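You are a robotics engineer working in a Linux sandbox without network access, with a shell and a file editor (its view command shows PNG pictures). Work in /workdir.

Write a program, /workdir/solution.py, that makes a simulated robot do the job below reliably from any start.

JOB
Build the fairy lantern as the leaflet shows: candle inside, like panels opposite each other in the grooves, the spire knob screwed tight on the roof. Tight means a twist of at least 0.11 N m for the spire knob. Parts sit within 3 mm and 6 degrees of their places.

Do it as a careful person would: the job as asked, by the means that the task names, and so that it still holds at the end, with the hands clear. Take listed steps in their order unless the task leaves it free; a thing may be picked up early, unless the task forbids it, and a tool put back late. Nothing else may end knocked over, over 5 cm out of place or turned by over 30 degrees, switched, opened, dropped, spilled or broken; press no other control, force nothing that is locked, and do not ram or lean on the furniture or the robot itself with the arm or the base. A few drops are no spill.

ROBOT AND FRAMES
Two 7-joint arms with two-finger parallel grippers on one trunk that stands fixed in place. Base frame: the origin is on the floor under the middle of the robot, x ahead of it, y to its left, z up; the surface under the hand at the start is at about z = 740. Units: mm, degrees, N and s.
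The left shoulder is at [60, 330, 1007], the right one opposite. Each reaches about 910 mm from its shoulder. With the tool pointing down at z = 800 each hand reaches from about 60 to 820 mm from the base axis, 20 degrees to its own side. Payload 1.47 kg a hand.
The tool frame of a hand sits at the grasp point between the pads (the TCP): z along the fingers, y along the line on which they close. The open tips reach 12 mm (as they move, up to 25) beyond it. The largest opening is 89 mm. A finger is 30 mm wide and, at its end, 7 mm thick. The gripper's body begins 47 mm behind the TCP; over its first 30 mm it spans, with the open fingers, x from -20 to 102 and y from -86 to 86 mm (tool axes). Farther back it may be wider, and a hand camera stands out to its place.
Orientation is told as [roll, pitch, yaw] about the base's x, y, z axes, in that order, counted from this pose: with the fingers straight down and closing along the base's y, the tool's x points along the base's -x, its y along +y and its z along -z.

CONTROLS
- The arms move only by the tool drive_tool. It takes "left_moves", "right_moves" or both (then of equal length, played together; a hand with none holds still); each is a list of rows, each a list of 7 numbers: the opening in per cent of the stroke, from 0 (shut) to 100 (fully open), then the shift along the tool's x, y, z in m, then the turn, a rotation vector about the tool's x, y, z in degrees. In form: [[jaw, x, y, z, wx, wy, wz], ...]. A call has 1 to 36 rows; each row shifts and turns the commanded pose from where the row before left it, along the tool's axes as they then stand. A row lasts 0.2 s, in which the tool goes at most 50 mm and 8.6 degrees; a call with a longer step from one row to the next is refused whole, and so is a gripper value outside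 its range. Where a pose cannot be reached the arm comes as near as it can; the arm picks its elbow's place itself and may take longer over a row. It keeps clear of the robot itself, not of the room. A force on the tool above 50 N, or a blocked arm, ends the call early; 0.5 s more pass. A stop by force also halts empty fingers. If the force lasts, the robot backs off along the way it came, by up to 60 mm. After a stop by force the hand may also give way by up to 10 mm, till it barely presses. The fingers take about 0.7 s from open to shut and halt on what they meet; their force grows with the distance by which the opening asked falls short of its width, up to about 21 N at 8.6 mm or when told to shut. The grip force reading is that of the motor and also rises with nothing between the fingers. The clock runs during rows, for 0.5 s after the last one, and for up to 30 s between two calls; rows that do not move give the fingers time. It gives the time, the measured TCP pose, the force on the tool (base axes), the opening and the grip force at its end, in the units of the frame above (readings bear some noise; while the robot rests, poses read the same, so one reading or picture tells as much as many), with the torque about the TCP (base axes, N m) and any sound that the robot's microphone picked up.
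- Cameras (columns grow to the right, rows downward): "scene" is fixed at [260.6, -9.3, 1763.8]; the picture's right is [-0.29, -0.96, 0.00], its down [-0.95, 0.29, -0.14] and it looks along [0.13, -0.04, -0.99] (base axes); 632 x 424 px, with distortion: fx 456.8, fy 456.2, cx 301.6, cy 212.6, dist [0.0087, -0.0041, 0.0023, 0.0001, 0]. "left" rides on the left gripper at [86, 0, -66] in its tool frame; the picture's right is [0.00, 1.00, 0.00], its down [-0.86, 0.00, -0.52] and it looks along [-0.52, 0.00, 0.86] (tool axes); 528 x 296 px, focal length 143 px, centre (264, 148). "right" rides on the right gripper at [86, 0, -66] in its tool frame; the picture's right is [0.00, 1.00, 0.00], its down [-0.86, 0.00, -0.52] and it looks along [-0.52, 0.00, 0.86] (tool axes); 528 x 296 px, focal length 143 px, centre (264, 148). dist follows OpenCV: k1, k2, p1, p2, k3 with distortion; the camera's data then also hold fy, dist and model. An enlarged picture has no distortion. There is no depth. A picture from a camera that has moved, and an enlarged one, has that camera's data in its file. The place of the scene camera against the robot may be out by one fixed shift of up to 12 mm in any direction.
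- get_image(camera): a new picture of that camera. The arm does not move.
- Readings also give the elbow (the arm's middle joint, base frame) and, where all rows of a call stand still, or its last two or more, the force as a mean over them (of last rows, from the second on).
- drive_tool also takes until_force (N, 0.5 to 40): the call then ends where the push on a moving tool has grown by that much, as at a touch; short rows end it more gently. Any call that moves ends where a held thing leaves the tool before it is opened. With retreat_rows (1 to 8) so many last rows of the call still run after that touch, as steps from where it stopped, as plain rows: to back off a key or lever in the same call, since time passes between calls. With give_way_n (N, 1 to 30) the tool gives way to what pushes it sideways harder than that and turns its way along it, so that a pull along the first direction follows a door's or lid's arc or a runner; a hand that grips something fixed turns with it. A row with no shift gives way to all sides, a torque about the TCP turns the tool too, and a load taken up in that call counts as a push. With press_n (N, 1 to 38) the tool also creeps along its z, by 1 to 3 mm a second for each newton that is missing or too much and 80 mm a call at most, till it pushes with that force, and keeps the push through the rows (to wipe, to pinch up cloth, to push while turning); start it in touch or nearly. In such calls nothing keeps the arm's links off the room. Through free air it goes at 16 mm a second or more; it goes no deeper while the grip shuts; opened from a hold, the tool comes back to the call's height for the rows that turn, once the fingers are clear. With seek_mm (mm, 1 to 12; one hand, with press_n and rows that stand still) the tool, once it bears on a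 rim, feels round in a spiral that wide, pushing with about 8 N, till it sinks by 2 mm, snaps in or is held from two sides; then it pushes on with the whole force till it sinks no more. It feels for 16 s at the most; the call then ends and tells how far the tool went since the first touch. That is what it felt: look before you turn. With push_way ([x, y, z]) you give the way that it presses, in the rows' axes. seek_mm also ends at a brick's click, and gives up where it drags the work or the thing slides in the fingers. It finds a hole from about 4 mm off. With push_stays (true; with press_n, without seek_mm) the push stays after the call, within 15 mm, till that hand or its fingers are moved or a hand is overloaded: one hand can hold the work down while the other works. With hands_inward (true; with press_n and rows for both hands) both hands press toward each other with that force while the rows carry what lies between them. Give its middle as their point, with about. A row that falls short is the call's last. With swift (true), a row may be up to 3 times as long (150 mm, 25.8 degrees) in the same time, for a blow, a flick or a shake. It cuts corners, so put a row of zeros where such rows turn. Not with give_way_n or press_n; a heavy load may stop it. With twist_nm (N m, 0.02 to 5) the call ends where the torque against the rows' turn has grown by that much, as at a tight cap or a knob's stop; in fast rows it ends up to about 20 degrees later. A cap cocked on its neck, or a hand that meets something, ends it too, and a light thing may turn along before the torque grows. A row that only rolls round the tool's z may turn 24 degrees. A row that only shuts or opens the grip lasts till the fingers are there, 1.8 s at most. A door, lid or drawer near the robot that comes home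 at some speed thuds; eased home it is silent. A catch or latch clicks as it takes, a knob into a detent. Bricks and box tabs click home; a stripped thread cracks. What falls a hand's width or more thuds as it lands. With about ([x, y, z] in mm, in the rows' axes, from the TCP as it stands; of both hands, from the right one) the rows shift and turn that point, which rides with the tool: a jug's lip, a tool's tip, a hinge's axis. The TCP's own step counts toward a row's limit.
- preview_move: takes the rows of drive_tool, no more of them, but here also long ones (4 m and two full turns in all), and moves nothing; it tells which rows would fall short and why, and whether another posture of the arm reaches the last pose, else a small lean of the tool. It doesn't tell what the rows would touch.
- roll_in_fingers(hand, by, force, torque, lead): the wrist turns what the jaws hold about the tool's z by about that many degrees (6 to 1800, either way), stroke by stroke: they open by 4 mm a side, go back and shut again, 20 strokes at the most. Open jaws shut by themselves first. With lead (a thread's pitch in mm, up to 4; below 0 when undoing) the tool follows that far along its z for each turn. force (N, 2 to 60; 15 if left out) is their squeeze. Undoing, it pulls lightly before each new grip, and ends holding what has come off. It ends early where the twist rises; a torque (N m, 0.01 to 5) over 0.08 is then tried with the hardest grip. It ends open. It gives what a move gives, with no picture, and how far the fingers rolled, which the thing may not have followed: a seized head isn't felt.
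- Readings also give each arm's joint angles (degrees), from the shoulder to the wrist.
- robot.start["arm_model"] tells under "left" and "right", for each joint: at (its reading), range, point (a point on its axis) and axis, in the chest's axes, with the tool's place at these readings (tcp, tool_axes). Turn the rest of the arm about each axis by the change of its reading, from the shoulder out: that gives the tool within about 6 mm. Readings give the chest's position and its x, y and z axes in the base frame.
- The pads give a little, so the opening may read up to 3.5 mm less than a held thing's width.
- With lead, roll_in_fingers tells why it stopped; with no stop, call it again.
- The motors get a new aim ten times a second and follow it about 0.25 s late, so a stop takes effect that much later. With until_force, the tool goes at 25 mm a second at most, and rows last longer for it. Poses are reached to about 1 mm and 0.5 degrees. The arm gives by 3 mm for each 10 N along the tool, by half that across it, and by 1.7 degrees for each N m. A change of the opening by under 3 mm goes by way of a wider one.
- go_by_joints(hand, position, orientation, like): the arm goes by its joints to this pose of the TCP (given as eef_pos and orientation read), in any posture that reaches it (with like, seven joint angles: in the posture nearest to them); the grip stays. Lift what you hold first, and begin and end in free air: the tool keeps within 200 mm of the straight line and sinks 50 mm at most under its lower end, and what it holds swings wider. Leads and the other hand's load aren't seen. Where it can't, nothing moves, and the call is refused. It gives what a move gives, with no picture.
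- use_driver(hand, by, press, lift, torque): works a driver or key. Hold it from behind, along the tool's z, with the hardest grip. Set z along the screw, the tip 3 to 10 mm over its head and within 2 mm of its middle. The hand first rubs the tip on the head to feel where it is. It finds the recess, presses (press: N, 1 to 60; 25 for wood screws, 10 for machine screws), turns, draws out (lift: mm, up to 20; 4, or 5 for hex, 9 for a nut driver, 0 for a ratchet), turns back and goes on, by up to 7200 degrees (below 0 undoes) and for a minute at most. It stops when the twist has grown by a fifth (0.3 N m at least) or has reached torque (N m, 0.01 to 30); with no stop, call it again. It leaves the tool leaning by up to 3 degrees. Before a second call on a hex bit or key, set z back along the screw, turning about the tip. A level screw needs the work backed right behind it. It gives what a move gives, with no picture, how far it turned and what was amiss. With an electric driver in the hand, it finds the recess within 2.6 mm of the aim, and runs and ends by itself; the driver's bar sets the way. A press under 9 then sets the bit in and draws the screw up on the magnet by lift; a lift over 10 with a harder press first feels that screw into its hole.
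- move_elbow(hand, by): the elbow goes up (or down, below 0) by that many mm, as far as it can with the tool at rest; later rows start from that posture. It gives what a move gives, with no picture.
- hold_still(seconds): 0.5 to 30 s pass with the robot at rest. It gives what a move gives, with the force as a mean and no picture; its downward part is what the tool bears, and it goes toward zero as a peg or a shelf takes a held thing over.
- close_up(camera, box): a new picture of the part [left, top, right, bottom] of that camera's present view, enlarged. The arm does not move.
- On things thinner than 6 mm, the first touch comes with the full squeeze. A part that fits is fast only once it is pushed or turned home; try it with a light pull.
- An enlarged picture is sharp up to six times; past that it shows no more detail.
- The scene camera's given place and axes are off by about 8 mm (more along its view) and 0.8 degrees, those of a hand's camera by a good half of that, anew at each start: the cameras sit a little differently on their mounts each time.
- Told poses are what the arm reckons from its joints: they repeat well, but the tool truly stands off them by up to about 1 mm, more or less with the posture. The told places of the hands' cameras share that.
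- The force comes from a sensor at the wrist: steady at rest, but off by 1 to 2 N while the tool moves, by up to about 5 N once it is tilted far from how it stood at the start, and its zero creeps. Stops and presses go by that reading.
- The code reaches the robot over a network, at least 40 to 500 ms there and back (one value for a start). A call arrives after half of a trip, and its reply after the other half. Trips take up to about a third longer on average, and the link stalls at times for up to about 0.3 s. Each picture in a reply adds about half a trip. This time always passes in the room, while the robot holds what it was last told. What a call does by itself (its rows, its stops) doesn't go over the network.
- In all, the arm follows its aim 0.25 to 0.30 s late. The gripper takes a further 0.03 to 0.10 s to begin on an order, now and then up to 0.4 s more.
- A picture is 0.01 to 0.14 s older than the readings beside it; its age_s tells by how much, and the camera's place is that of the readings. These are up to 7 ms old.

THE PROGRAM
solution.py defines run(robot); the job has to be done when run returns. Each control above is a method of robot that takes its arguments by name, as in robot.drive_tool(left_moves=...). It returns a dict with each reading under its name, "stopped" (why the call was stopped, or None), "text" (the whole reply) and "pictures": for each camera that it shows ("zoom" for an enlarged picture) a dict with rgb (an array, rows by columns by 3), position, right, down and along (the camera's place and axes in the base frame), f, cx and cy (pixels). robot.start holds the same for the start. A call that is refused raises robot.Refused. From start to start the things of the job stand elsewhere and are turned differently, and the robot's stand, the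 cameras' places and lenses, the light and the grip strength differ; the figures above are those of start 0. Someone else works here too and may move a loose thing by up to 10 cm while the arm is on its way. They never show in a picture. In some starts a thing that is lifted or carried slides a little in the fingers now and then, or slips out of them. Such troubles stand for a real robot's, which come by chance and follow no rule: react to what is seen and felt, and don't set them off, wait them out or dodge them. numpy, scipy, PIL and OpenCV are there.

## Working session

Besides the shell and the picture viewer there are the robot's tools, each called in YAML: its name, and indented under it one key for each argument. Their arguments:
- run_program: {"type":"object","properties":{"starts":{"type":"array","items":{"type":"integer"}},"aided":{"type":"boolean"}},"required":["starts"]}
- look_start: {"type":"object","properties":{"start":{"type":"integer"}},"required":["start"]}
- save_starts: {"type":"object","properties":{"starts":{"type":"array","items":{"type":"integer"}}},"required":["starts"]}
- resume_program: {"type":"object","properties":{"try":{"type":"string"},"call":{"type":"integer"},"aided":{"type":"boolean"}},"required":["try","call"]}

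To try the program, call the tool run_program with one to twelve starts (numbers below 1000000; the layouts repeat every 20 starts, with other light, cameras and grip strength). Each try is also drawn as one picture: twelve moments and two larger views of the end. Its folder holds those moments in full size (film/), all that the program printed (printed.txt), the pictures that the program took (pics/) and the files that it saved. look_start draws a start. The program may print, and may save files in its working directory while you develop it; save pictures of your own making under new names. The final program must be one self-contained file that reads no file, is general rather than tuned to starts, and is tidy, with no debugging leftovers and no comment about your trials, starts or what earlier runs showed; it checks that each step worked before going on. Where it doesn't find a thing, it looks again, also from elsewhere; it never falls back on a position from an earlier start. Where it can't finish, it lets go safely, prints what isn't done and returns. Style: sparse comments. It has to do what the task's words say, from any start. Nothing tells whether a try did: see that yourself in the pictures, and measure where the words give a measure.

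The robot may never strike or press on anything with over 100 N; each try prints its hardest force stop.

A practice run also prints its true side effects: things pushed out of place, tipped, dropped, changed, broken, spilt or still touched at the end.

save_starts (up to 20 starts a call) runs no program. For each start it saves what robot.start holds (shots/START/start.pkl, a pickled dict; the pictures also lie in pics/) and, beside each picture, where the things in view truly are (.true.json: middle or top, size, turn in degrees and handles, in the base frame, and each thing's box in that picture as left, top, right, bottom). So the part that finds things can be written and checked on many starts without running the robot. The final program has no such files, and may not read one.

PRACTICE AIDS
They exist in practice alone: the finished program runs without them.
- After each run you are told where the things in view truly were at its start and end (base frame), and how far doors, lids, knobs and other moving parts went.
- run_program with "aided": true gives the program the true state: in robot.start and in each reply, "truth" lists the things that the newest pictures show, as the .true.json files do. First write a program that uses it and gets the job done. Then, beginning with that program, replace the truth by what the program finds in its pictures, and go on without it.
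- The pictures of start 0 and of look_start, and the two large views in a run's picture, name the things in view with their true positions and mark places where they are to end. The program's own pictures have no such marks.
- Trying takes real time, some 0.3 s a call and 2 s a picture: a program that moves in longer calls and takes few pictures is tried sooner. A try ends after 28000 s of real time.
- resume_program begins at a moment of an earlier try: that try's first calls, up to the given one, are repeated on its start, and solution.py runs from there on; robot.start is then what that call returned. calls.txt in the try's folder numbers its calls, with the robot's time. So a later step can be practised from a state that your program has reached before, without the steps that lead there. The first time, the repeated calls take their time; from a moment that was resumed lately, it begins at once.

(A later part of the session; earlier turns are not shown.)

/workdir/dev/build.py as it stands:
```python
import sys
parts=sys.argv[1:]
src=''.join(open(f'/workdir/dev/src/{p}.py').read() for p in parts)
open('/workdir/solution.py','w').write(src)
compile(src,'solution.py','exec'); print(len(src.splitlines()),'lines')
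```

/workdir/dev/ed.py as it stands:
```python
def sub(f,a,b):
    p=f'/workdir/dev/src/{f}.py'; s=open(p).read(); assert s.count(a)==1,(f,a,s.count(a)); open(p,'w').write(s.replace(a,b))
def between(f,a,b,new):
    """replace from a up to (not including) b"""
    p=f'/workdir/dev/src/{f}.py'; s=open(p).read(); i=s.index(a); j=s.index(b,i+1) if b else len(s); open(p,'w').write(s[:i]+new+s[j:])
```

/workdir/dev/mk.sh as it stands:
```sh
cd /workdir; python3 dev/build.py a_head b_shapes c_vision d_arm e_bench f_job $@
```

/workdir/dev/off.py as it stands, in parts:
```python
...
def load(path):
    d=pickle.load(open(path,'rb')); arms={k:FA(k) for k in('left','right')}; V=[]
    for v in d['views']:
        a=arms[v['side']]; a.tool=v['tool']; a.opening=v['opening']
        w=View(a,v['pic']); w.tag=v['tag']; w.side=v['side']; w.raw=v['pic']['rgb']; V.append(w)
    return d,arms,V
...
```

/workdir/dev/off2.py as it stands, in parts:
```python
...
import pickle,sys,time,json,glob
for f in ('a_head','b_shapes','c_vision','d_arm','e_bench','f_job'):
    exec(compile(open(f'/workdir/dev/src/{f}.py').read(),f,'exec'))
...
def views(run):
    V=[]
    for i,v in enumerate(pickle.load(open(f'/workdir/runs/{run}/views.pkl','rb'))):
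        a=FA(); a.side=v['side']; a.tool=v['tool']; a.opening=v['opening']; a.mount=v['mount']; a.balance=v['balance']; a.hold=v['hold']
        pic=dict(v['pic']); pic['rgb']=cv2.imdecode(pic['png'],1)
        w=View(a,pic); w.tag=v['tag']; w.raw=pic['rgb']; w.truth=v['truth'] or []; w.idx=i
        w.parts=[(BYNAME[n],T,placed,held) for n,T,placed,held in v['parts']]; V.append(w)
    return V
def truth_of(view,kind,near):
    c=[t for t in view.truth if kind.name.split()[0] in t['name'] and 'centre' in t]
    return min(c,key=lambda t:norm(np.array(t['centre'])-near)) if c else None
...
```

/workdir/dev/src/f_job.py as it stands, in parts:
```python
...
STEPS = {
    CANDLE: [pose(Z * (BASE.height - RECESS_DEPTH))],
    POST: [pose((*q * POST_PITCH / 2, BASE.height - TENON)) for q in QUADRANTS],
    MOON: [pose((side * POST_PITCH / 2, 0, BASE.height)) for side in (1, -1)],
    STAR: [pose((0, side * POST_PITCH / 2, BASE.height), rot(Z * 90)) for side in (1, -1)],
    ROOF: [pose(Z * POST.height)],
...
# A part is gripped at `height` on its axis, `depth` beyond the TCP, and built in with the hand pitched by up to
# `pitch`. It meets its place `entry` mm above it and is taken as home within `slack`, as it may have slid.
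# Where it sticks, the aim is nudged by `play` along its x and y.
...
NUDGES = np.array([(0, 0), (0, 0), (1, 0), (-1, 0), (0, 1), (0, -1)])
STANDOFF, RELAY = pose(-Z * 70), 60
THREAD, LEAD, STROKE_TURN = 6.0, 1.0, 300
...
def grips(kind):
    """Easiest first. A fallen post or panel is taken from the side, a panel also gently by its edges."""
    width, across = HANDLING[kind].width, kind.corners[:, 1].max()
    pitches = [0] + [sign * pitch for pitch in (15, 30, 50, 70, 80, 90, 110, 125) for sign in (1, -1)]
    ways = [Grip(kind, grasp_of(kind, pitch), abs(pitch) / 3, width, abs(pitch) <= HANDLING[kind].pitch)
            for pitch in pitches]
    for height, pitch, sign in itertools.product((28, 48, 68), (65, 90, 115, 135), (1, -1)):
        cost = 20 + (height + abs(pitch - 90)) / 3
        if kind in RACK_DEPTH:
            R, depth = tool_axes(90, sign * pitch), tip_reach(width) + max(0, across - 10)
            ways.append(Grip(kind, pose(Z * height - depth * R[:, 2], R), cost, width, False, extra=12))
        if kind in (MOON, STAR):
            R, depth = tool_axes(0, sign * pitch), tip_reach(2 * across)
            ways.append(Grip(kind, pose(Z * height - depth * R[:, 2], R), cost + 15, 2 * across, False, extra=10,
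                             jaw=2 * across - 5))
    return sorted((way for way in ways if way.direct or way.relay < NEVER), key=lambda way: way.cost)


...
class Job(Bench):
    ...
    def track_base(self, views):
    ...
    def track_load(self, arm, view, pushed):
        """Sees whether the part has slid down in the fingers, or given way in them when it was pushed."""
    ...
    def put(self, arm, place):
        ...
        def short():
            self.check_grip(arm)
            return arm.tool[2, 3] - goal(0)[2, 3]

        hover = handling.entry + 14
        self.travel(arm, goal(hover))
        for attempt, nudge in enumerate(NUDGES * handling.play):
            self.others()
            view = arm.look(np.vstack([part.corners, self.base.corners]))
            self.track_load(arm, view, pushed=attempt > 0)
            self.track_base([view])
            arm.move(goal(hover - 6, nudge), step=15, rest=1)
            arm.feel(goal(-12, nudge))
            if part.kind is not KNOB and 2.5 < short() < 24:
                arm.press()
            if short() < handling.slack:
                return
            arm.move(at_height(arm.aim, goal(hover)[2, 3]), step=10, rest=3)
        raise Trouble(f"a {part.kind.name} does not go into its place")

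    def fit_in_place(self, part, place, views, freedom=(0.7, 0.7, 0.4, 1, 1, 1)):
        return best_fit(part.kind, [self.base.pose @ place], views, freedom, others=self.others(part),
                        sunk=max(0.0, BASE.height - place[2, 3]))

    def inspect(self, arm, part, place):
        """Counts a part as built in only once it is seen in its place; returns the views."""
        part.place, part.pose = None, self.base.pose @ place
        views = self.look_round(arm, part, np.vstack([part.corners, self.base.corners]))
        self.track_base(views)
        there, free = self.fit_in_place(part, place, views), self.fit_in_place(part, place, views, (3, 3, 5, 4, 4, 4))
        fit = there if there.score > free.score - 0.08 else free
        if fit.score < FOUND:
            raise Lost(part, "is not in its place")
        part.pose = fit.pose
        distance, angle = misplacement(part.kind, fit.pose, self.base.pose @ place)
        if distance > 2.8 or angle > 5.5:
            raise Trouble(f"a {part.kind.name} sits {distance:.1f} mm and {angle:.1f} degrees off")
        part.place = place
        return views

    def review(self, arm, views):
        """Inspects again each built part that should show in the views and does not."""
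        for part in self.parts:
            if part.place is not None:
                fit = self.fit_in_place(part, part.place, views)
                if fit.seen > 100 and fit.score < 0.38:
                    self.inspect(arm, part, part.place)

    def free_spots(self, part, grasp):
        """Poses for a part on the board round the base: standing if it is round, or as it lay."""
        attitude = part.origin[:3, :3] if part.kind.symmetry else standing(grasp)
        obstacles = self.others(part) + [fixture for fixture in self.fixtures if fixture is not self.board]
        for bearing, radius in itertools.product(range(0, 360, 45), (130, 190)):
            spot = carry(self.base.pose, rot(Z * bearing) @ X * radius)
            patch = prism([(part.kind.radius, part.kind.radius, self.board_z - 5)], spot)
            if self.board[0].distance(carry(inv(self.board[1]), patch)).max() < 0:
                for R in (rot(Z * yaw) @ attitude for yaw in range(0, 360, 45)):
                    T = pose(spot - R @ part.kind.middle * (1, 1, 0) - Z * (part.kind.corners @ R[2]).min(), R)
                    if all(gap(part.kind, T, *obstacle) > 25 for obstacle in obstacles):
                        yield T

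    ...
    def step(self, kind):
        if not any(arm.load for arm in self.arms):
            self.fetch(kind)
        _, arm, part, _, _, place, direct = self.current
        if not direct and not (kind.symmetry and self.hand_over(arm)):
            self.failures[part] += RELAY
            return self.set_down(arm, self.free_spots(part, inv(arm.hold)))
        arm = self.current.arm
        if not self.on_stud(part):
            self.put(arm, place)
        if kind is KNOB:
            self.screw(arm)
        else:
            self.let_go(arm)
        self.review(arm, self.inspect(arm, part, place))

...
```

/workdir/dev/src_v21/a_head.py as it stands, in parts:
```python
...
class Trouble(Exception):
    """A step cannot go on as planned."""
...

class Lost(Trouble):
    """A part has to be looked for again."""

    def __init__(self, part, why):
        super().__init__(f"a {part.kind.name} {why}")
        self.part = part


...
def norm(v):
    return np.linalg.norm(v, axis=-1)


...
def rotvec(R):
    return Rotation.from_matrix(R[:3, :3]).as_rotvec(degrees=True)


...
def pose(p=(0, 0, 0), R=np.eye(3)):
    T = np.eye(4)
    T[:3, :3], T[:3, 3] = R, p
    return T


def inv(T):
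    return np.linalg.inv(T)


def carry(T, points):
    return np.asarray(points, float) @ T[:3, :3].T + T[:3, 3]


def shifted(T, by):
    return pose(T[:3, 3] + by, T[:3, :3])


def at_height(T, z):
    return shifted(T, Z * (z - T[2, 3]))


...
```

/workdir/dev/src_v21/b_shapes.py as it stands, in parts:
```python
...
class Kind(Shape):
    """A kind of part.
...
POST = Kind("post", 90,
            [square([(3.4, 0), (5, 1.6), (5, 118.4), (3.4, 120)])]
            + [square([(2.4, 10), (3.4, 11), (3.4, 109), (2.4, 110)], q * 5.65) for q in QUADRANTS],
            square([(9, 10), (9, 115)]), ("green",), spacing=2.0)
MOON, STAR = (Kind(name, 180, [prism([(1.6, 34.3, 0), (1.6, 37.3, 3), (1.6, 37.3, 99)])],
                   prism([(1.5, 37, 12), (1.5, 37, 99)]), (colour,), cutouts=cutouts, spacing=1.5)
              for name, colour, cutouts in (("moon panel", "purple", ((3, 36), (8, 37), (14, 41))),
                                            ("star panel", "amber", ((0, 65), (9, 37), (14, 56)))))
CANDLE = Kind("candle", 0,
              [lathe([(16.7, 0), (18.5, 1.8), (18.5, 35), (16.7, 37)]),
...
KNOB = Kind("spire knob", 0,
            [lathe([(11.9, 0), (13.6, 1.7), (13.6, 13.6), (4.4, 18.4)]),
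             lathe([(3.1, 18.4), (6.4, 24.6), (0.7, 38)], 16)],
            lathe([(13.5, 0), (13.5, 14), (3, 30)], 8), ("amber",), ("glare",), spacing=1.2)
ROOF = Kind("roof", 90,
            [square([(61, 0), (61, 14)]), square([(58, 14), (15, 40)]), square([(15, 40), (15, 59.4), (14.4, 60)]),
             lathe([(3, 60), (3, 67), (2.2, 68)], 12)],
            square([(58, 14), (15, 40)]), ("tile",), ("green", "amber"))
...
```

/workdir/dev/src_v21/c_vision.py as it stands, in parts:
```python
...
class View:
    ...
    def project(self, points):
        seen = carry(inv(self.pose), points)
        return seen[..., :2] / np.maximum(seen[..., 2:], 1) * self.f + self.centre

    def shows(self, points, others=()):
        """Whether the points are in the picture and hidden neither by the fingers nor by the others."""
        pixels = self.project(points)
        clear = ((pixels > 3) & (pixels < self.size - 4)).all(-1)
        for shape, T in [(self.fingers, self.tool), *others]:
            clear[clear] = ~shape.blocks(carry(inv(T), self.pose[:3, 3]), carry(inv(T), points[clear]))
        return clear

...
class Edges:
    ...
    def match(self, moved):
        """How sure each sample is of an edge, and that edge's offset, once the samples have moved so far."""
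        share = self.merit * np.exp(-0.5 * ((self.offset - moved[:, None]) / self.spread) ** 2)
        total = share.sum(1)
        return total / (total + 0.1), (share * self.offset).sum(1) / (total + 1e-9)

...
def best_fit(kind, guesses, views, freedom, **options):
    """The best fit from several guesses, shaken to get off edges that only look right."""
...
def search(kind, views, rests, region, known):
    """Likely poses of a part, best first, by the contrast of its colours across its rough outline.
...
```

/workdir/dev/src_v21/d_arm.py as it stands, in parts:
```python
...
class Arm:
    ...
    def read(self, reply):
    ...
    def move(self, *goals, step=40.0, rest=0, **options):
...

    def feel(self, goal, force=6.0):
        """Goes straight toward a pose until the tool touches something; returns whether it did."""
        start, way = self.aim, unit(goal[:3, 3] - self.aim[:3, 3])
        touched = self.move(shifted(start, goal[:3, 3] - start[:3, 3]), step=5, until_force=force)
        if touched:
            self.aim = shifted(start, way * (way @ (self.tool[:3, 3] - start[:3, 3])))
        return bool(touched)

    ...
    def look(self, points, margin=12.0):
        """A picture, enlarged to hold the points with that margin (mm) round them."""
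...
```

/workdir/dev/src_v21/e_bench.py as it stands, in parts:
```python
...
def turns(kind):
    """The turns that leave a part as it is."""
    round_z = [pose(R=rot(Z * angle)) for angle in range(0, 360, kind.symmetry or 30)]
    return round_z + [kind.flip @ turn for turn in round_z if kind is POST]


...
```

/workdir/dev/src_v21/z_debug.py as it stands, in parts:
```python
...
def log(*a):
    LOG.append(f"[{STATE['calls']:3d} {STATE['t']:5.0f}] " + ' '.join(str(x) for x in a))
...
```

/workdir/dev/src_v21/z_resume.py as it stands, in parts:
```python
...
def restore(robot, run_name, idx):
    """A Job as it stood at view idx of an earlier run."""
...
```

View /tmp/m1.png

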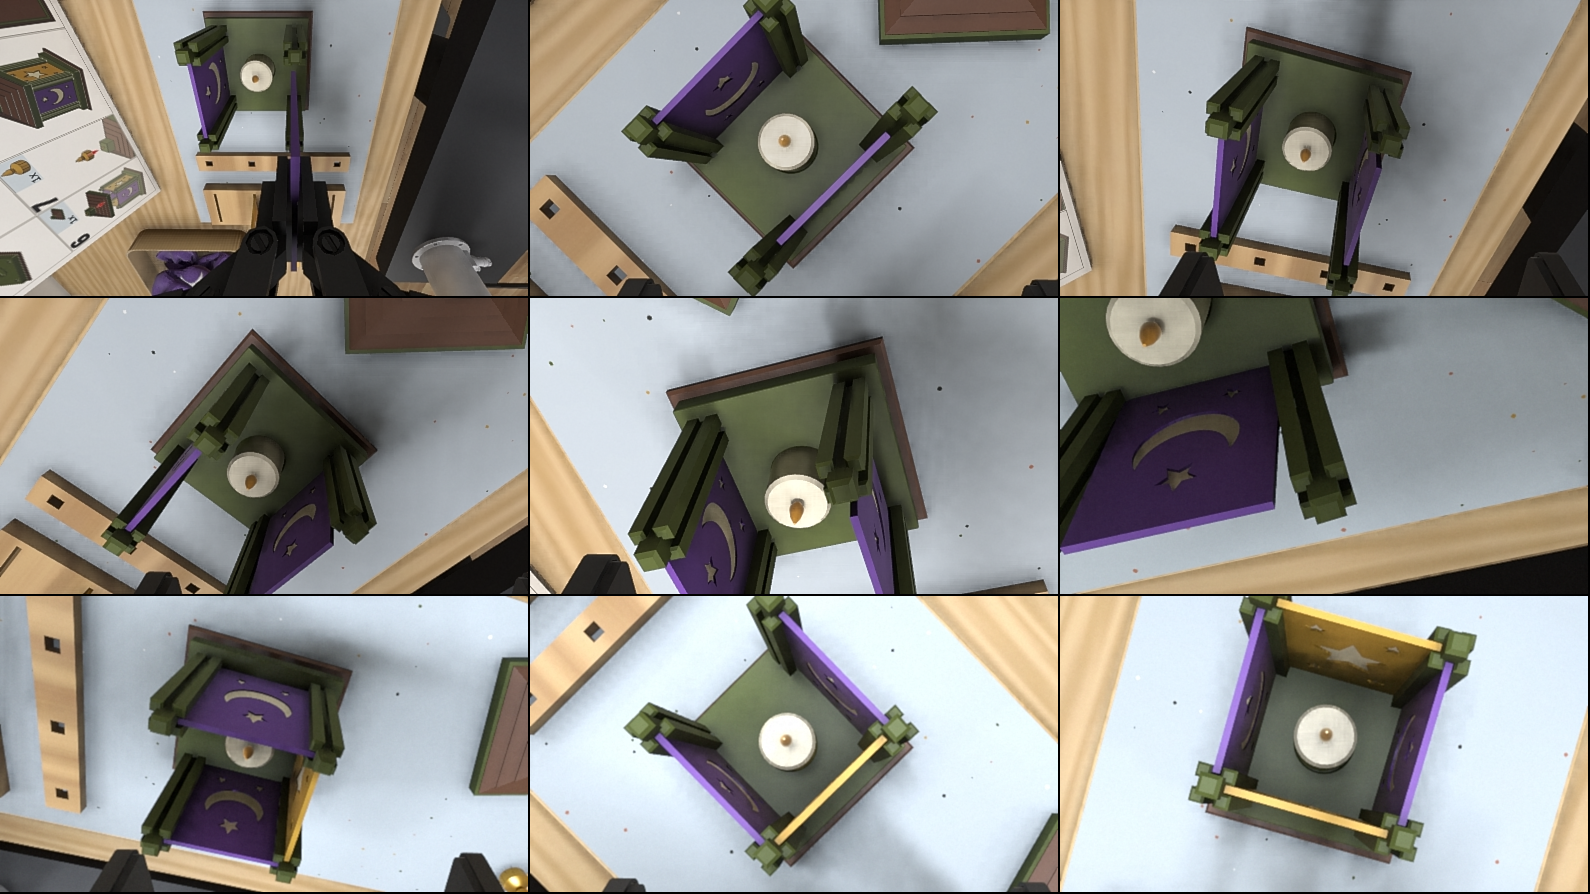

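```bash
cd /workdir; cat > dev/lat.py <<'EOF'
"""lateral error of the first touch of each put, in the place's axes"""
import re,sys,glob,pickle,numpy as np
np.set_printoptions(precision=1,suppress=True,linewidth=200)
def vec(s): return np.array([float(x) for x in s.split()])
R=[]
for d in sys.argv[2:]:
  for run in sorted(glob.glob(f'/workdir/runs/{d}*')):
    D=pickle.load(open(run+'/views.pkl','rb')); place=None
    for l in open(run+'/log.txt'):
        t=l[12:]
        m=re.match(r'plan (.*) cost .* -> \[(.*)\]',t)
        if m: kind,place,first=m[1],vec(m[2]),True; tl=None
        m=re.match(r'track_load slid (\S+) \[(.*?)\].*est-true \[(.*?)\]',t)
        if m: tl=(vec(m[2]),vec(m[3]))
        m=re.match(r'\s*fit base views \[(\d+)\].*moved \[.*?\] \[(.*?)\] lean \S+ yaw (\S+) \| est-true \[(.*?)\]',t)
        if m: base=(vec(m[2]),np.radians(float(m[3])),vec(m[4])); tool=D[int(m[1])]['tool']
        m=re.match(r'\s*drive \d+ \{.until_force.*STOPPED (\w+) tcp \[(.*?)\].* F \[(.*?)\]',t)
        if m and place is not None and re.search(sys.argv[1],kind) and first and tl:
            first=False; c,s=np.cos(base[1]),np.sin(base[1]); sock=base[0][:2]+np.array([[c,-s],[s,c]])@place[:2]
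            tcp=vec(m[2]); hover=tl[0][:2]-sock; end=hover+tcp[:2]-tool[:2,3]; vis=(base[2]-tl[1])[:2]
            k=[1,0] if 'moon' in kind else [0,1]
            R.append(np.r_[hover[k],end[k],vis[k],(end+vis)[k]])
            if abs(R[-1][[2,6]]).max()>1.15: print(run[-12:],kind[:4],m[1][0],place[:2],'hover',hover[k],'end',end[k],'vis',vis[k],'true',(end+vis)[k],'z',tcp[2])
R=np.array(R); print(len(R),'mean',R.mean(0).round(2).tolist(),'sd',R.std(0).round(2).tolist())
EOF
python3 dev/lat.py panel 014 016 019 024
```

```text
016_start312 star r [  0.  -42.5] hover [1.2 0. ] end [0.1 0.1] vis [-2.1 -0.2] true [-2.  -0.1] z 891.2
016_start316 moon l [-42.5   0. ] hover [ 0.4 -0. ] end [0.5 0.8] vis [0.7 0.5] true [1.2 1.3] z 863.5
019_start403 star l [  0.  -42.5] hover [-1.   0.6] end [ 1.2 -0.2] vis [ 0.1 -0.1] true [ 1.3 -0.3] z 866.4
019_start408 moon l [42.5  0. ] hover [-1.2 -0.1] end [-0.4  0.6] vis [-0.9  0.6] true [-1.3  1.2] z 870.5
024_start504 moon l [42.5  0. ] hover [0.2 0. ] end [-0.7  0.3] vis [-1.1  0.5] true [-1.8  0.8] z 865.7
024_start504 star l [  0.  -42.5] hover [0.4 0.4] end [ 0.2 -0.4] vis [1.6 0.1] true [ 1.8 -0.3] z 865.9
024_start504 star l [ 0.  42.5] hover [ 0.1 -0.7] end [-0.5  0.2] vis [1.9 0.2] true [1.4 0.4] z 865.4
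024_start509 moon l [-42.5   0. ] hover [-0.4  0.4] end [0.6 0.1] vis [-2.5  0.1] true [-1.9  0.2] z 889.6
024_start513 star l [ 0.  42.5] hover [ 0.  -0.5] end [1.3 0.4] vis [0. 0.] true [1.3 0.4] z 865.0
024_start514 moon l [-42.5   0. ] hover [-0.7  0.9] end [-1.5  0.5] vis [-0.2  0.6] true [-1.7  1.1] z 869.8
024_start515 moon l [42.5  0. ] hover [-0.2  0. ] end [0.2 0.3] vis [ 1.1 -0.5] true [ 1.3 -0.2] z 864.5
024_start515 star l [  0.  -42.5] hover [-0.5 -0. ] end [ 0.8 -0.1] vis [0.4 0.5] true [1.2 0.4] z 865.0
61 mean [-0.11, -0.03, 0.05, 0.04, 0.01, 0.04, 0.06, 0.08] sd [0.62, 0.59, 0.5, 0.45, 0.72, 0.41, 0.85, 0.62]
```

```bash
cd /workdir; cat > dev/leans.py <<'EOF'
import sys,glob,pickle,numpy as np
for d in sys.argv[1:]:
  for run in sorted(glob.glob(f'/workdir/runs/{d}*')):
    D=pickle.load(open(run+'/views.pkl','rb')); out=[]; last=None
    for i,v in enumerate(D):
        T=v['truth'] or []
        b=[t for t in T if 'base' in t['name']]
        if not b or v['tag']!='inspect': continue
        b=np.array(b[0]['centre']); n=sum(p[2] for p in v['parts'])
        s=[(t['name'].split()[-2][0],t['tilt'],round(t['centre'][2]-b[2])) for t in T if ('post' in t['name'] or 'panel' in t['name']) and np.hypot(*(np.array(t['centre'])-b)[:2])<80]
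        s=[e for e in s if e[1]>0 or e[2]>60]
        if s and s!=last: out.append(f'{i}/{n}:'+','.join(f'{a}{t}'+(f'+{z-60}' if z>60 else '') for a,t,z in s))
        last=s
    print(run[-12:],' '.join(out))
EOF
python3 dev/leans.py 014 016 019 024; python3 - <<'EOF'
import pickle
D=pickle.load(open('/workdir/runs/024_start514/views.pkl','rb'))
for i in (61,62):
  for t in D[i]['truth']:
    if 'post' in t['name'] or 'moon' in t['name'] or 'base' in t['name']: print(i,{k:v for k,v in t.items() if k not in('box','boxes','size')})
EOF
```

```text
014_start202 
014_start203 
014_start204 
014_start206 
014_start207 
014_start209 
014_start210 
014_start212 
014_start213 
014_start214 
014_start216 
014_start217 
016_start306 
016_start312 39/2:g7+1,g48 59/2:g90 70/2:g180
016_start316 
019_start400 
019_start401 
019_start403 
019_start405 
019_start408 
019_start411 
024_start502 
024_start504 
024_start507 
024_start509 
024_start510 
024_start513 
024_start514 62/6:g7+1,g7+1,m0+2
024_start515 
61 {'name': 'grooved post', 'centre': [402.0, -72.0, 821.0], 'yaw': -90.0, 'tilt': 0, 'foot_top_z': [761.0, 881.0]}
61 {'name': 'grooved post', 'centre': [402.0, -158.0, 821.0], 'yaw': 0.0, 'tilt': 0, 'foot_top_z': [761.0, 881.0]}
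61 {'name': 'grooved post', 'centre': [488.0, -72.0, 821.0], 'yaw': -90.0, 'tilt': 0, 'foot_top_z': [761.0, 881.0]}
61 {'name': 'grooved post', 'centre': [488.0, -158.0, 821.0], 'yaw': -180.0, 'tilt': 0, 'foot_top_z': [761.0, 881.0]}
61 {'name': 'moon panel', 'centre': [404.0, -116.0, 944.0], 'yaw': -90.0, 'tilt': 0, 'foot_top_z': [895.0, 994.0]}
61 {'name': 'moon panel', 'centre': [488.0, -115.0, 820.0], 'yaw': -90.0, 'tilt': 0, 'foot_top_z': [771.0, 870.0]}
61 {'name': 'lantern base', 'centre': [445.0, -115.0, 761.0], 'yaw': -90.0, 'tilt': 0, 'foot_top_z': [751.0, 771.0]}
62 {'name': 'grooved post', 'centre': [402.0, -65.0, 822.0], 'yaw': -90.0, 'tilt': 7, 'foot_top_z': [761.0, 882.0]}
62 {'name': 'grooved post', 'centre': [403.0, -165.0, 822.0], 'yaw': 0.0, 'tilt': 7, 'foot_top_z': [761.0, 883.0]}
62 {'name': 'grooved post', 'centre': [488.0, -72.0, 821.0], 'yaw': -90.0, 'tilt': 0, 'foot_top_z': [761.0, 881.0]}
62 {'name': 'grooved post', 'centre': [488.0, -158.0, 821.0], 'yaw': -180.0, 'tilt': 0, 'foot_top_z': [761.0, 881.0]}
62 {'name': 'moon panel', 'centre': [403.0, -117.0, 823.0], 'yaw': -90.0, 'tilt': 0, 'foot_top_z': [774.0, 873.0]}
62 {'name': 'moon panel', 'centre': [489.0, -115.0, 820.0], 'yaw': -90.0, 'tilt': 0, 'foot_top_z': [771.0, 870.0]}
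62 {'name': 'lantern base', 'centre': [445.0, -115.0, 761.0], 'yaw': -90.0, 'tilt': 0, 'foot_top_z': [751.0, 771.0]}
```

```bash
cd /workdir; sed -n 204,209p runs/024_start514/calls.txt; cat > dev/src/z_exp.py <<'EOF'

def _run(robot):
    J = restore(robot, '024_start514', 61); arm = J.arms[0]; part = arm.load
    place = STEPS[MOON][1]
    turned = min((place @ t for t in turns(MOON)), key=lambda T: norm(rotvec(inv(J.base.pose @ T) @ arm.tool @ arm.hold)))
    def goal(h, n=(0, 0)): return shifted(J.base.pose @ turned @ pose((*n, 0)) @ inv(arm.hold), Z * h)
    def tilts():
        arm.look(J.base.corners)
        return [(t['name'][:1], t['tilt']) for t in STATE['truth'] if ('post' in t['name']) and t['centre'][0] < 440], [t['centre'][:2] for t in STATE['truth'] if 'base' in t['name']]
    for dx, dy in ((0, 0), (1.2, 0), (-1.2, 0), (1.2, 1.5), (1.2, -1.5), (-1.2, 1.5), (-1.2, -1.5), (2, 1), (-2, -1)):
        for wig in (0, 2):
            arm.move(goal(118, (dx, dy)), step=15, rest=2)
            way = [goal(h, (dx + wig * s, dy)) for h, s in ((95, 0), (85, 1), (65, -1), (55, 0), (38, 0))]
            st = arm.move(*way, step=5, until_force=4)
            print(dx, dy, 'wig', wig, 'stop' if st else '', f'{arm.tool[2, 3] - goal(0)[2, 3]:.0f}', (inv(goal(38)) @ arm.tool)[:2, 3], *tilts())
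            arm.move(at_height(arm.aim, goal(124)[2, 3]), step=10, rest=2)
EOF
sh dev/mk.sh z_debug z_resume z_exp
```

```text
204 388.0 s drive_tool
205 392.7 s drive_tool
206 392.9 s close_up
207 394.2 s drive_tool
208 400.1 s drive_tool
209 403.6 s drive_tool
1669 lines
```

resume_program:
  try: "024_start514"
  call: 206
  aided: true

```text
start 514: the program ran to its end; ended at 551 s after 72 calls; force stops 0; side effects: fl panel0 is still touched; picture: runs/025_start514/film.png
truly, at the start (base frame, mm): electric candle middle [296.0, -220.0, 777.0], turned -30.0 degrees; grooved post middle [330.0, 45.0, 813.0], turned -90.0 degrees; grooved post middle [400.0, 45.0, 813.0], turned -90.0 degrees; grooved post middle [470.0, 45.0, 813.0], turned -90.0 degrees; grooved post middle [540.0, 45.0, 813.0], turned -90.0 degrees; moon panel middle [327.0, 147.0, 803.0], turned -90.0 degrees; star panel middle [397.0, 147.0, 803.0], turned -90.0 degrees; moon panel middle [537.0, 147.0, 803.0], turned -90.0 degrees; star panel middle [467.0, 147.0, 803.0], turned -90.0 degrees; lantern roof middle [457.0, -302.0, 785.0], turned 47.0 degrees; spire knob middle [292.0, -307.0, 770.0], turned 121.0 degrees; lantern base middle [445.0, -115.0, 761.0], turned -90.0 degrees; lantern project board middle [435.0, -115.0, 754.0], turned -90.0 degrees; purple t-shirt middle [625.0, 394.0, 775.0], its own corners (two of the hem, then the upper outer ends) [[668.0, 394.0, 745.0], [625.0, 410.0, 745.0], [576.0, 474.0, 745.0], [636.0, 288.0, 747.0]], the middle of its top edge [574.0, 370.0, 745.0], 20% lying open; shirt basket middle [620.0, 390.0, 765.0], turned -90.0 degrees
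truly, at the end (base frame, mm): electric candle middle [446.0, -115.0, 791.0], turned 180.0 degrees; grooved post middle [402.0, -72.0, 821.0], turned -93.0 degrees; grooved post middle [402.0, -158.0, 821.0], turned 1.0 degrees; grooved post middle [488.0, -72.0, 821.0], turned -90.0 degrees; grooved post middle [488.0, -158.0, 821.0], turned -180.0 degrees; moon panel middle [401.0, -117.0, 945.0], turned -90.0 degrees; star panel middle [395.0, 147.0, 803.0], turned -90.0 degrees; moon panel middle [488.0, -115.0, 820.0], turned -90.0 degrees; star panel middle [465.0, 147.0, 803.0], turned -90.0 degrees; lantern roof middle [457.0, -302.0, 785.0], turned 47.0 degrees; spire knob middle [292.0, -307.0, 770.0], turned 121.0 degrees; lantern base middle [445.0, -115.0, 761.0], turned -90.0 degrees; lantern project board middle [435.0, -115.0, 754.0], turned -90.0 degrees; green t-shirt middle [616.0, -624.0, 775.0], its own corners (two of the hem, then the upper outer ends) [[572.0, -624.0, 745.0], [615.0, -640.0, 745.0], [664.0, -704.0, 745.0], [605.0, -518.0, 747.0]], the middle of its top edge [666.0, -599.0, 745.0], 20% lying open; shirt basket middle [620.0, -620.0, 765.0], turned -90.0 degrees; lantern leaflet middle [770.0, -72.0, 873.0], turned -84.0 degrees
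0 0 wig 0  38 [-0.4  0.3] [('g', 0), ('g', 0)] [[445.0, -115.0]]
0 0 wig 2  38 [-0.   0.5] [('g', 0), ('g', 0)] [[445.0, -115.0]]
1.2 0 wig 0  38 [ 0.4 -1.3] [('g', 2), ('g', 2)] [[445.0, -115.0]]
1.2 0 wig 2  39 [ 0.3 -1.5] [('g', 1), ('g', 2)] [[445.0, -115.0]]
-1.2 0 wig 0  37 [-0.1  1.4] [('g', 0), ('g', 0)] [[445.0, -115.0]]
-1.2 0 wig 2  38 [-0.7  0.4] [('g', 0), ('g', 0)] [[445.0, -115.0]]
1.2 1.5 wig 0  38 [-1.7 -1.3] [('g', 1), ('g', 3)] [[445.0, -115.0]]
1.2 1.5 wig 2  39 [-1.6 -1.3] [('g', 2), ('g', 1)] [[445.0, -115.0]]
1.2 -1.5 wig 0  38 [ 1.1 -1.5] [('g', 3), ('g', 6)] [[445.0, -115.0]]
1.2 -1.5 wig 2  38 [ 1.8 -1.3] [('g', 1), ('g', 2)] [[445.0, -115.0]]
-1.2 1.5 wig 0  38 [-1.3  1. ] [('g', 0), ('g', 0)] [[445.0, -115.0]]
-1.2 1.5 wig 2  39 [-1.7  1.6] [('g', 1), ('g', 0)] [[445.0, -115.0]]
-1.2 -1.5 wig 0  38 [1.7 1.1] [('g', 0), ('g', 2)] [[445.0, -115.0]]
-1.2 -1.5 wig 2  38 [1.7 0.8] [('g', 0), ('g', 1)] [[445.0, -115.0]]
2 1 wig 0  37 [-1.3 -2.5] [('g', 5), ('g', 3)] [[445.0, -115.0]]
2 1 wig 2  39 [-0.6 -2. ] [('g', 4), ('g', 2)] [[445.0, -115.0]]
-2 -1 wig 0  38 [0.4 2.9] [('g', 3), ('g', 1)] [[445.0, -115.0]]
-2 -1 wig 2  37 [1.1 1.9] [('g', 1), ('g', 1)] [[445.0, -115.0]]
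t 551 calls 72 cpu 1
```

```bash
cd /workdir; python3 - <<'EOF'
p='/workdir/dev/src/z_exp.py'; s=open(p).read()
s=s[:s.index("    for dx, dy in")]+'''    def zs(): return [round(t['centre'][2]) for t in STATE['truth'] if ('post' in t['name'] and t['centre'][0] < 440) or 'base' in t['name']]
    for force, press, dx, dy in ((4, 0, 1.2, -1.5), (4, 0, 1.0, -0.5), (6, 0, 1.2, -1.5), (6, 0, 1.0, -0.5), (6, 1, 1.0, -0.5), (6, 1, 1.2, -1.5)):
        view = arm.look(np.vstack([part.corners, J.base.corners])); J.track_load(arm, view, True); J.track_base([view])
        arm.move(goal(118, (dx, dy)), step=15, rest=2)
        arm.feel(goal(-12, (dx, dy)), force)
        if press: arm.press()
        print(force, press, dx, dy, f'{arm.tool[2, 3] - goal(0)[2, 3]:.1f}', *tilts(), arm.force)
        for up in (8, 30):
            arm.move(shifted(arm.aim, Z * up), step=4, rest=2); print('   up', up, *tilts(), zs(), arm.force)
        arm.move(at_height(arm.aim, goal(124)[2, 3]), step=10, rest=2)
'''
open(p,'w').write(s)
EOF
sh dev/mk.sh z_debug z_resume z_exp
```

```text
1672 lines
```

resume_program:
  try: "024_start514"
  call: 206
  aided: true

```text
start 514: the program ran to its end; ended at 491 s after 56 calls; force stops 0; side effects: fl panel0 is still touched; picture: runs/026_start514/film.png
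truly, at the start (base frame, mm): electric candle middle [296.0, -220.0, 777.0], turned -30.0 degrees; grooved post middle [330.0, 45.0, 813.0], turned -90.0 degrees; grooved post middle [400.0, 45.0, 813.0], turned -90.0 degrees; grooved post middle [470.0, 45.0, 813.0], turned -90.0 degrees; grooved post middle [540.0, 45.0, 813.0], turned -90.0 degrees; moon panel middle [327.0, 147.0, 803.0], turned -90.0 degrees; star panel middle [397.0, 147.0, 803.0], turned -90.0 degrees; moon panel middle [537.0, 147.0, 803.0], turned -90.0 degrees; star panel middle [467.0, 147.0, 803.0], turned -90.0 degrees; lantern roof middle [457.0, -302.0, 785.0], turned 47.0 degrees; spire knob middle [292.0, -307.0, 770.0], turned 121.0 degrees; lantern base middle [445.0, -115.0, 761.0], turned -90.0 degrees; lantern project board middle [435.0, -115.0, 754.0], turned -90.0 degrees; purple t-shirt middle [625.0, 394.0, 775.0], its own corners (two of the hem, then the upper outer ends) [[668.0, 394.0, 745.0], [625.0, 410.0, 745.0], [576.0, 474.0, 745.0], [636.0, 288.0, 747.0]], the middle of its top edge [574.0, 370.0, 745.0], 20% lying open; shirt basket middle [620.0, 390.0, 765.0], turned -90.0 degrees
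truly, at the end (base frame, mm): electric candle middle [445.0, -115.0, 791.0], turned 180.0 degrees; grooved post middle [402.0, -71.0, 821.0], turned -89.0 degrees; grooved post middle [402.0, -157.0, 821.0], turned 0.0 degrees; grooved post middle [488.0, -72.0, 821.0], turned -90.0 degrees; grooved post middle [488.0, -157.0, 821.0], turned 180.0 degrees; moon panel middle [403.0, -116.0, 944.0], turned -90.0 degrees; star panel middle [395.0, 147.0, 803.0], turned -90.0 degrees; moon panel middle [488.0, -115.0, 820.0], turned -90.0 degrees; star panel middle [465.0, 147.0, 803.0], turned -90.0 degrees; lantern roof middle [457.0, -302.0, 785.0], turned 47.0 degrees; spire knob middle [292.0, -307.0, 770.0], turned 121.0 degrees; lantern base middle [445.0, -114.0, 761.0], turned -90.0 degrees; lantern project board middle [435.0, -115.0, 754.0], turned -90.0 degrees; green t-shirt middle [616.0, -624.0, 775.0], its own corners (two of the hem, then the upper outer ends) [[572.0, -624.0, 745.0], [615.0, -640.0, 745.0], [664.0, -704.0, 745.0], [605.0, -518.0, 747.0]], the middle of its top edge [666.0, -599.0, 745.0], 20% lying open; shirt basket middle [620.0, -620.0, 765.0], turned -90.0 degrees; lantern leaflet middle [770.0, -72.0, 873.0], turned -84.0 degrees
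4 0 1.2 -1.5 0.4 [('g', 0), ('g', 1)] [[445.0, -115.0]] [-0.4  0.2  0.5]
   up 8 [('g', 0), ('g', 0)] [[445.0, -115.0]] [821, 821, 761] [-0.3 -0.1 -0.2]
   up 30 [('g', 0), ('g', 0)] [[445.0, -115.0]] [821, 821, 761] [-0.3  0.1 -0.1]
4 0 1.0 -0.5 0.1 [('g', 0), ('g', 0)] [[445.0, -115.0]] [-0.3 -0.3  0.2]
   up 8 [('g', 0), ('g', 0)] [[445.0, -115.0]] [821, 821, 761] [-0.4  0.  -0.2]
   up 30 [('g', 0), ('g', 0)] [[445.0, -115.0]] [821, 821, 761] [-0.4  0.1 -0.1]
6 0 1.2 -1.5 4.3 [('g', 7), ('g', 7)] [[445.0, -115.0]] [-0.7 -0.1 -0.5]
   up 8 [('g', 3), ('g', 5)] [[445.0, -115.0]] [821, 822, 761] [-0.2 -0.2  0. ]
   up 30 [('g', 1), ('g', 1)] [[445.0, -115.0]] [821, 821, 761] [-0.4  0.1 -0.2]
6 0 1.0 -0.5 0.1 [('g', 0), ('g', 0)] [[445.0, -115.0]] [-0.6  0.3  0.5]
   up 8 [('g', 0), ('g', 2)] [[445.0, -115.0]] [821, 821, 761] [-0.6  0.4 -0.5]
   up 30 [('g', 0), ('g', 1)] [[445.0, -115.0]] [821, 821, 761] [-0.3  0.2 -0.3]
6 1 1.0 -0.5 -0.1 [('g', 0), ('g', 1)] [[445.0, -115.0]] [-0.4  1.2  8.2]
   up 8 [('g', 0), ('g', 0)] [[445.0, -115.0]] [821, 821, 761] [0.  0.1 0. ]
   up 30 [('g', 0), ('g', 0)] [[445.0, -115.0]] [821, 821, 761] [-0.3  0.   0.1]
6 1 1.2 -1.5 1.8 [('g', 5), ('g', 7)] [[445.0, -115.0]] [-0.8  0.9  7.7]
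   up 8 [('g', 7), ('g', 7)] [[445.0, -114.0]] [822, 822, 761] [-0.2 -0.7  0.2]
   up 30 [('g', 0), ('g', 1)] [[445.0, -114.0]] [821, 821, 761] [-0.1  0.2  0.1]
t 491 calls 56 cpu 3
```

```bash
cd /workdir; cat > /tmp/e1.py <<'EOF'
exec(open('/workdir/dev/ed.py').read())
sub('d_arm', '''    def feel(self, goal, force=6.0):
        """Goes straight toward a pose until the tool touches something; returns whether it did."""''',
'''    def feel(self, goal, force=6.0, via=()):
        """Goes toward a pose until the tool touches something; returns whether it did."""''')
sub('d_arm', "touched = self.move(shifted(", "touched = self.move(*via, shifted(")
sub('b_shapes', '''(colour,), cutouts=cutouts, spacing=1.5)''', '''(colour,), ("glare",) * (colour == "amber"), cutouts,
                   spacing=1.5)''')
sub('b_shapes', '''CANDLE = Kind(''', '''PANELS = MOON, STAR
CANDLE = Kind(''')
sub('f_job', "if kind in (MOON, STAR):", "if kind in PANELS:")
sub('f_job', '''STANDOFF, RELAY =''', '''# A panel sways across its plane on the way down, so that an edge that rides on a rib drops into the groove.
SWAY = ((92, 0), (82, 2.5), (62, -2.5), (50, 0))
STANDOFF, RELAY =''')
sub('f_job', '''            arm.feel(goal(-12, nudge))
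            if part.kind is not KNOB and 2.5 < short() < 24:
                arm.press()
            if short() < handling.slack:
                return
''', '''            sway = [goal(height, nudge + (aside, 0)) for height, aside in SWAY if part.kind in PANELS]
            arm.feel(goal(-12, nudge), via=sway)
            if part.kind in (CANDLE, POST, ROOF) and 2.5 < short() < 24:
                arm.press()
            if short() < (handling.slack if attempt or part.kind is KNOB else 2.5):
                return
''')
sub('f_job', "It meets its place `entry` mm above it and is taken as home within `slack`, as it may have slid.", "It meets its place `entry` mm above it. As it may have slid, a second try counts within `slack`.")
between('f_job', '    def review(self, arm, views):', '    def free_spots', '''    def review(self, arm, views, latest):
        """Inspects again each built part that should show in the views and does not."""
        for part, place in [(part, part.place) for part in self.parts if part.place is not None]:
            fit = self.fit_in_place(part, place, views)
            if fit.seen > 100 and fit.score < 0.38:
                try:
                    self.inspect(arm, part, place)
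                except Askew:
                    if part.kind is POST and latest.kind in PANELS:  # the panel wedges it and has to come out
                        part.place, latest.place = place, None
                    raise

''')
sub('f_job', 'raise Trouble(f"a {part.kind.name} sits', 'raise Askew(f"a {part.kind.name} sits')
sub('f_job', 'self.review(arm, self.inspect(arm, part, place))', 'self.review(arm, self.inspect(arm, part, place), part)')
sub('a_head', '''class Lost(Trouble):''', '''class Askew(Trouble):
    """A part is at its place, but does not sit well."""


class Lost(Trouble):''')
EOF
python3 /tmp/e1.py; cat > /tmp/t1.py <<'EOF'
exec(open('/workdir/dev/off2.py').read())
import itertools
for run in sorted(glob.glob('/workdir/runs/024*')):
    run=run.split('/')[-1]; V=views(run); out=[]
    for i in range(1,len(V)-1):
        if V[i].tag in('inspect','examine') and V[i-1].tag!=V[i].tag:
            J,_=None,None
            parts=V[i].parts
            for k,T,pl,h in parts:
                if k is STAR and not pl and V[i].shows(carry(T,k.corners)).all() and V[i+1].shows(carry(T,k.corners)).all() and norm(V[i].project(carry(T,k.middle))-V[i].size/2)<90:
                    r=[]
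                    for cols in (('amber',),('amber','glare')):
                        STAR.colours=cols
                        f=best_fit(k,[T],V[i:i+2],[3,3,10,3,3,3],others=[(a,b) for a,b,_,_ in parts if b is not T],sunk=17*(V[i].tag=='examine'))
                        t=truth_of(V[i],k,carry(T,k.middle))
                        r.append(f"{np.round(f.scores*100).astype(int)} {carry(f.pose,k.middle)-t['centre']}")
                    print(run,i,V[i].tag,*r)
EOF
python3 /tmp/t1.py
```

```text
024_start502 64 examine [84 87] [0.3 0.1 1.3] [84 87] [0.3 0.1 1.3]
024_start502 68 inspect [81 81] [-0.5  0.8  0.1] [81 81] [-0.5  0.8  0.1]
024_start502 70 examine [85 88] [0.2 0.2 0.8] [85 88] [0.2 0.2 0.8]
024_start502 74 inspect [84 81] [-1.   0.1 -0.5] [84 81] [-1.   0.1 -0.5]
024_start504 64 examine [86 88] [0.5 0.2 1.1] [86 88] [0.5 0.2 1.1]
024_start504 68 inspect [57 71] [ 0.6 -1.1  4.1] [82 49] [ 0.6 -2.   3.8]
024_start504 70 examine [87 87] [0.5 0.6 0.7] [87 87] [0.5 0.6 0.7]
024_start504 74 inspect [79 77] [0.3 0.3 2.9] [79 77] [0.3 0.3 2.9]
024_start507 64 examine [84 85] [-0.5  0.7  0.5] [84 85] [-0.5  0.7  0.5]
024_start507 68 inspect [74 81] [0.  1.2 2.6] [74 81] [0.  1.2 2.6]
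024_start507 70 examine [84 87] [-0.5  0.9  0.8] [84 87] [-0.5  0.9  0.8]
024_start507 74 inspect [78 73] [-1.   1.3  5. ] [78 73] [-1.   1.3  5. ]
024_start509 64 examine [86 86] [-0.5 -0.7  0.9] [86 86] [-0.5 -0.7  0.9]
024_start509 68 inspect [74 75] [-1.2 -0.2 -1.5] [74 75] [-1.2 -0.2 -1.5]
024_start509 70 examine [86 85] [-0.9 -0.5  1.4] [86 85] [-0.9 -0.5  1.4]
024_start509 74 inspect [79 81] [-1.1 -1.3  0.3] [79 81] [-1.1 -1.3  0.3]
024_start510 64 examine [85 85] [-0.   0.1  0.7] [85 85] [-0.   0.1  0.7]
024_start510 68 inspect [78 31] [ 0.8 -0.2 -1.4] [79 82] [ 0.3 -0.3 -1.6]
024_start510 73 examine [85 86] [-0.4  0.1  0.4] [85 86] [-0.4  0.1  0.4]
024_start510 77 inspect [74 80] [-0.2 -0.5 -1.1] [74 80] [-0.2 -0.5 -1.1]
024_start510 79 examine [87 85] [-0.1  0.3  0.6] [87 86] [-0.1  0.3  0.6]
024_start510 83 inspect [67 41] [ 0.  -1.6  0.5] [71 82] [0.1 1.  0.7]
024_start510 88 examine [82 63] [ 0.3  0.  -0.1] [82 77] [ 0.3  0.1 -0.2]
024_start510 92 inspect [79 59] [-0.6 -0.2  0.2] [79 59] [-0.6 -0.2  0.2]
024_start513 64 examine [85 86] [-0.7 -0.   0.4] [85 86] [-0.7 -0.   0.4]
024_start513 68 inspect [79 76] [-1.4 -0.1  3.3] [79 76] [-1.4 -0.1  3.3]
024_start513 70 examine [86 86] [-0.9 -0.1  0.1] [86 86] [-0.9 -0.1  0.1]
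024_start513 74 inspect [79 81] [-0.8  0.1  2.1] [79 81] [-0.8  0.1  2.1]
024_start515 64 examine [86 86] [-0.2  0.   0.7] [86 86] [-0.2  0.   0.7]
024_start515 68 inspect [78 62] [-0.4  0.7  2.1] [78 62] [-0.4  0.7  2.1]
024_start515 70 examine [87 87] [-0.3  0.4  0.9] [87 87] [-0.3  0.4  0.9]
024_start515 74 inspect [83 81] [-0.5 -0.4  1.1] [83 81] [-0.5 -0.4  1.1]
```

```bash
cd /workdir; sh dev/mk.sh z_debug
```

```text
1641 lines
```

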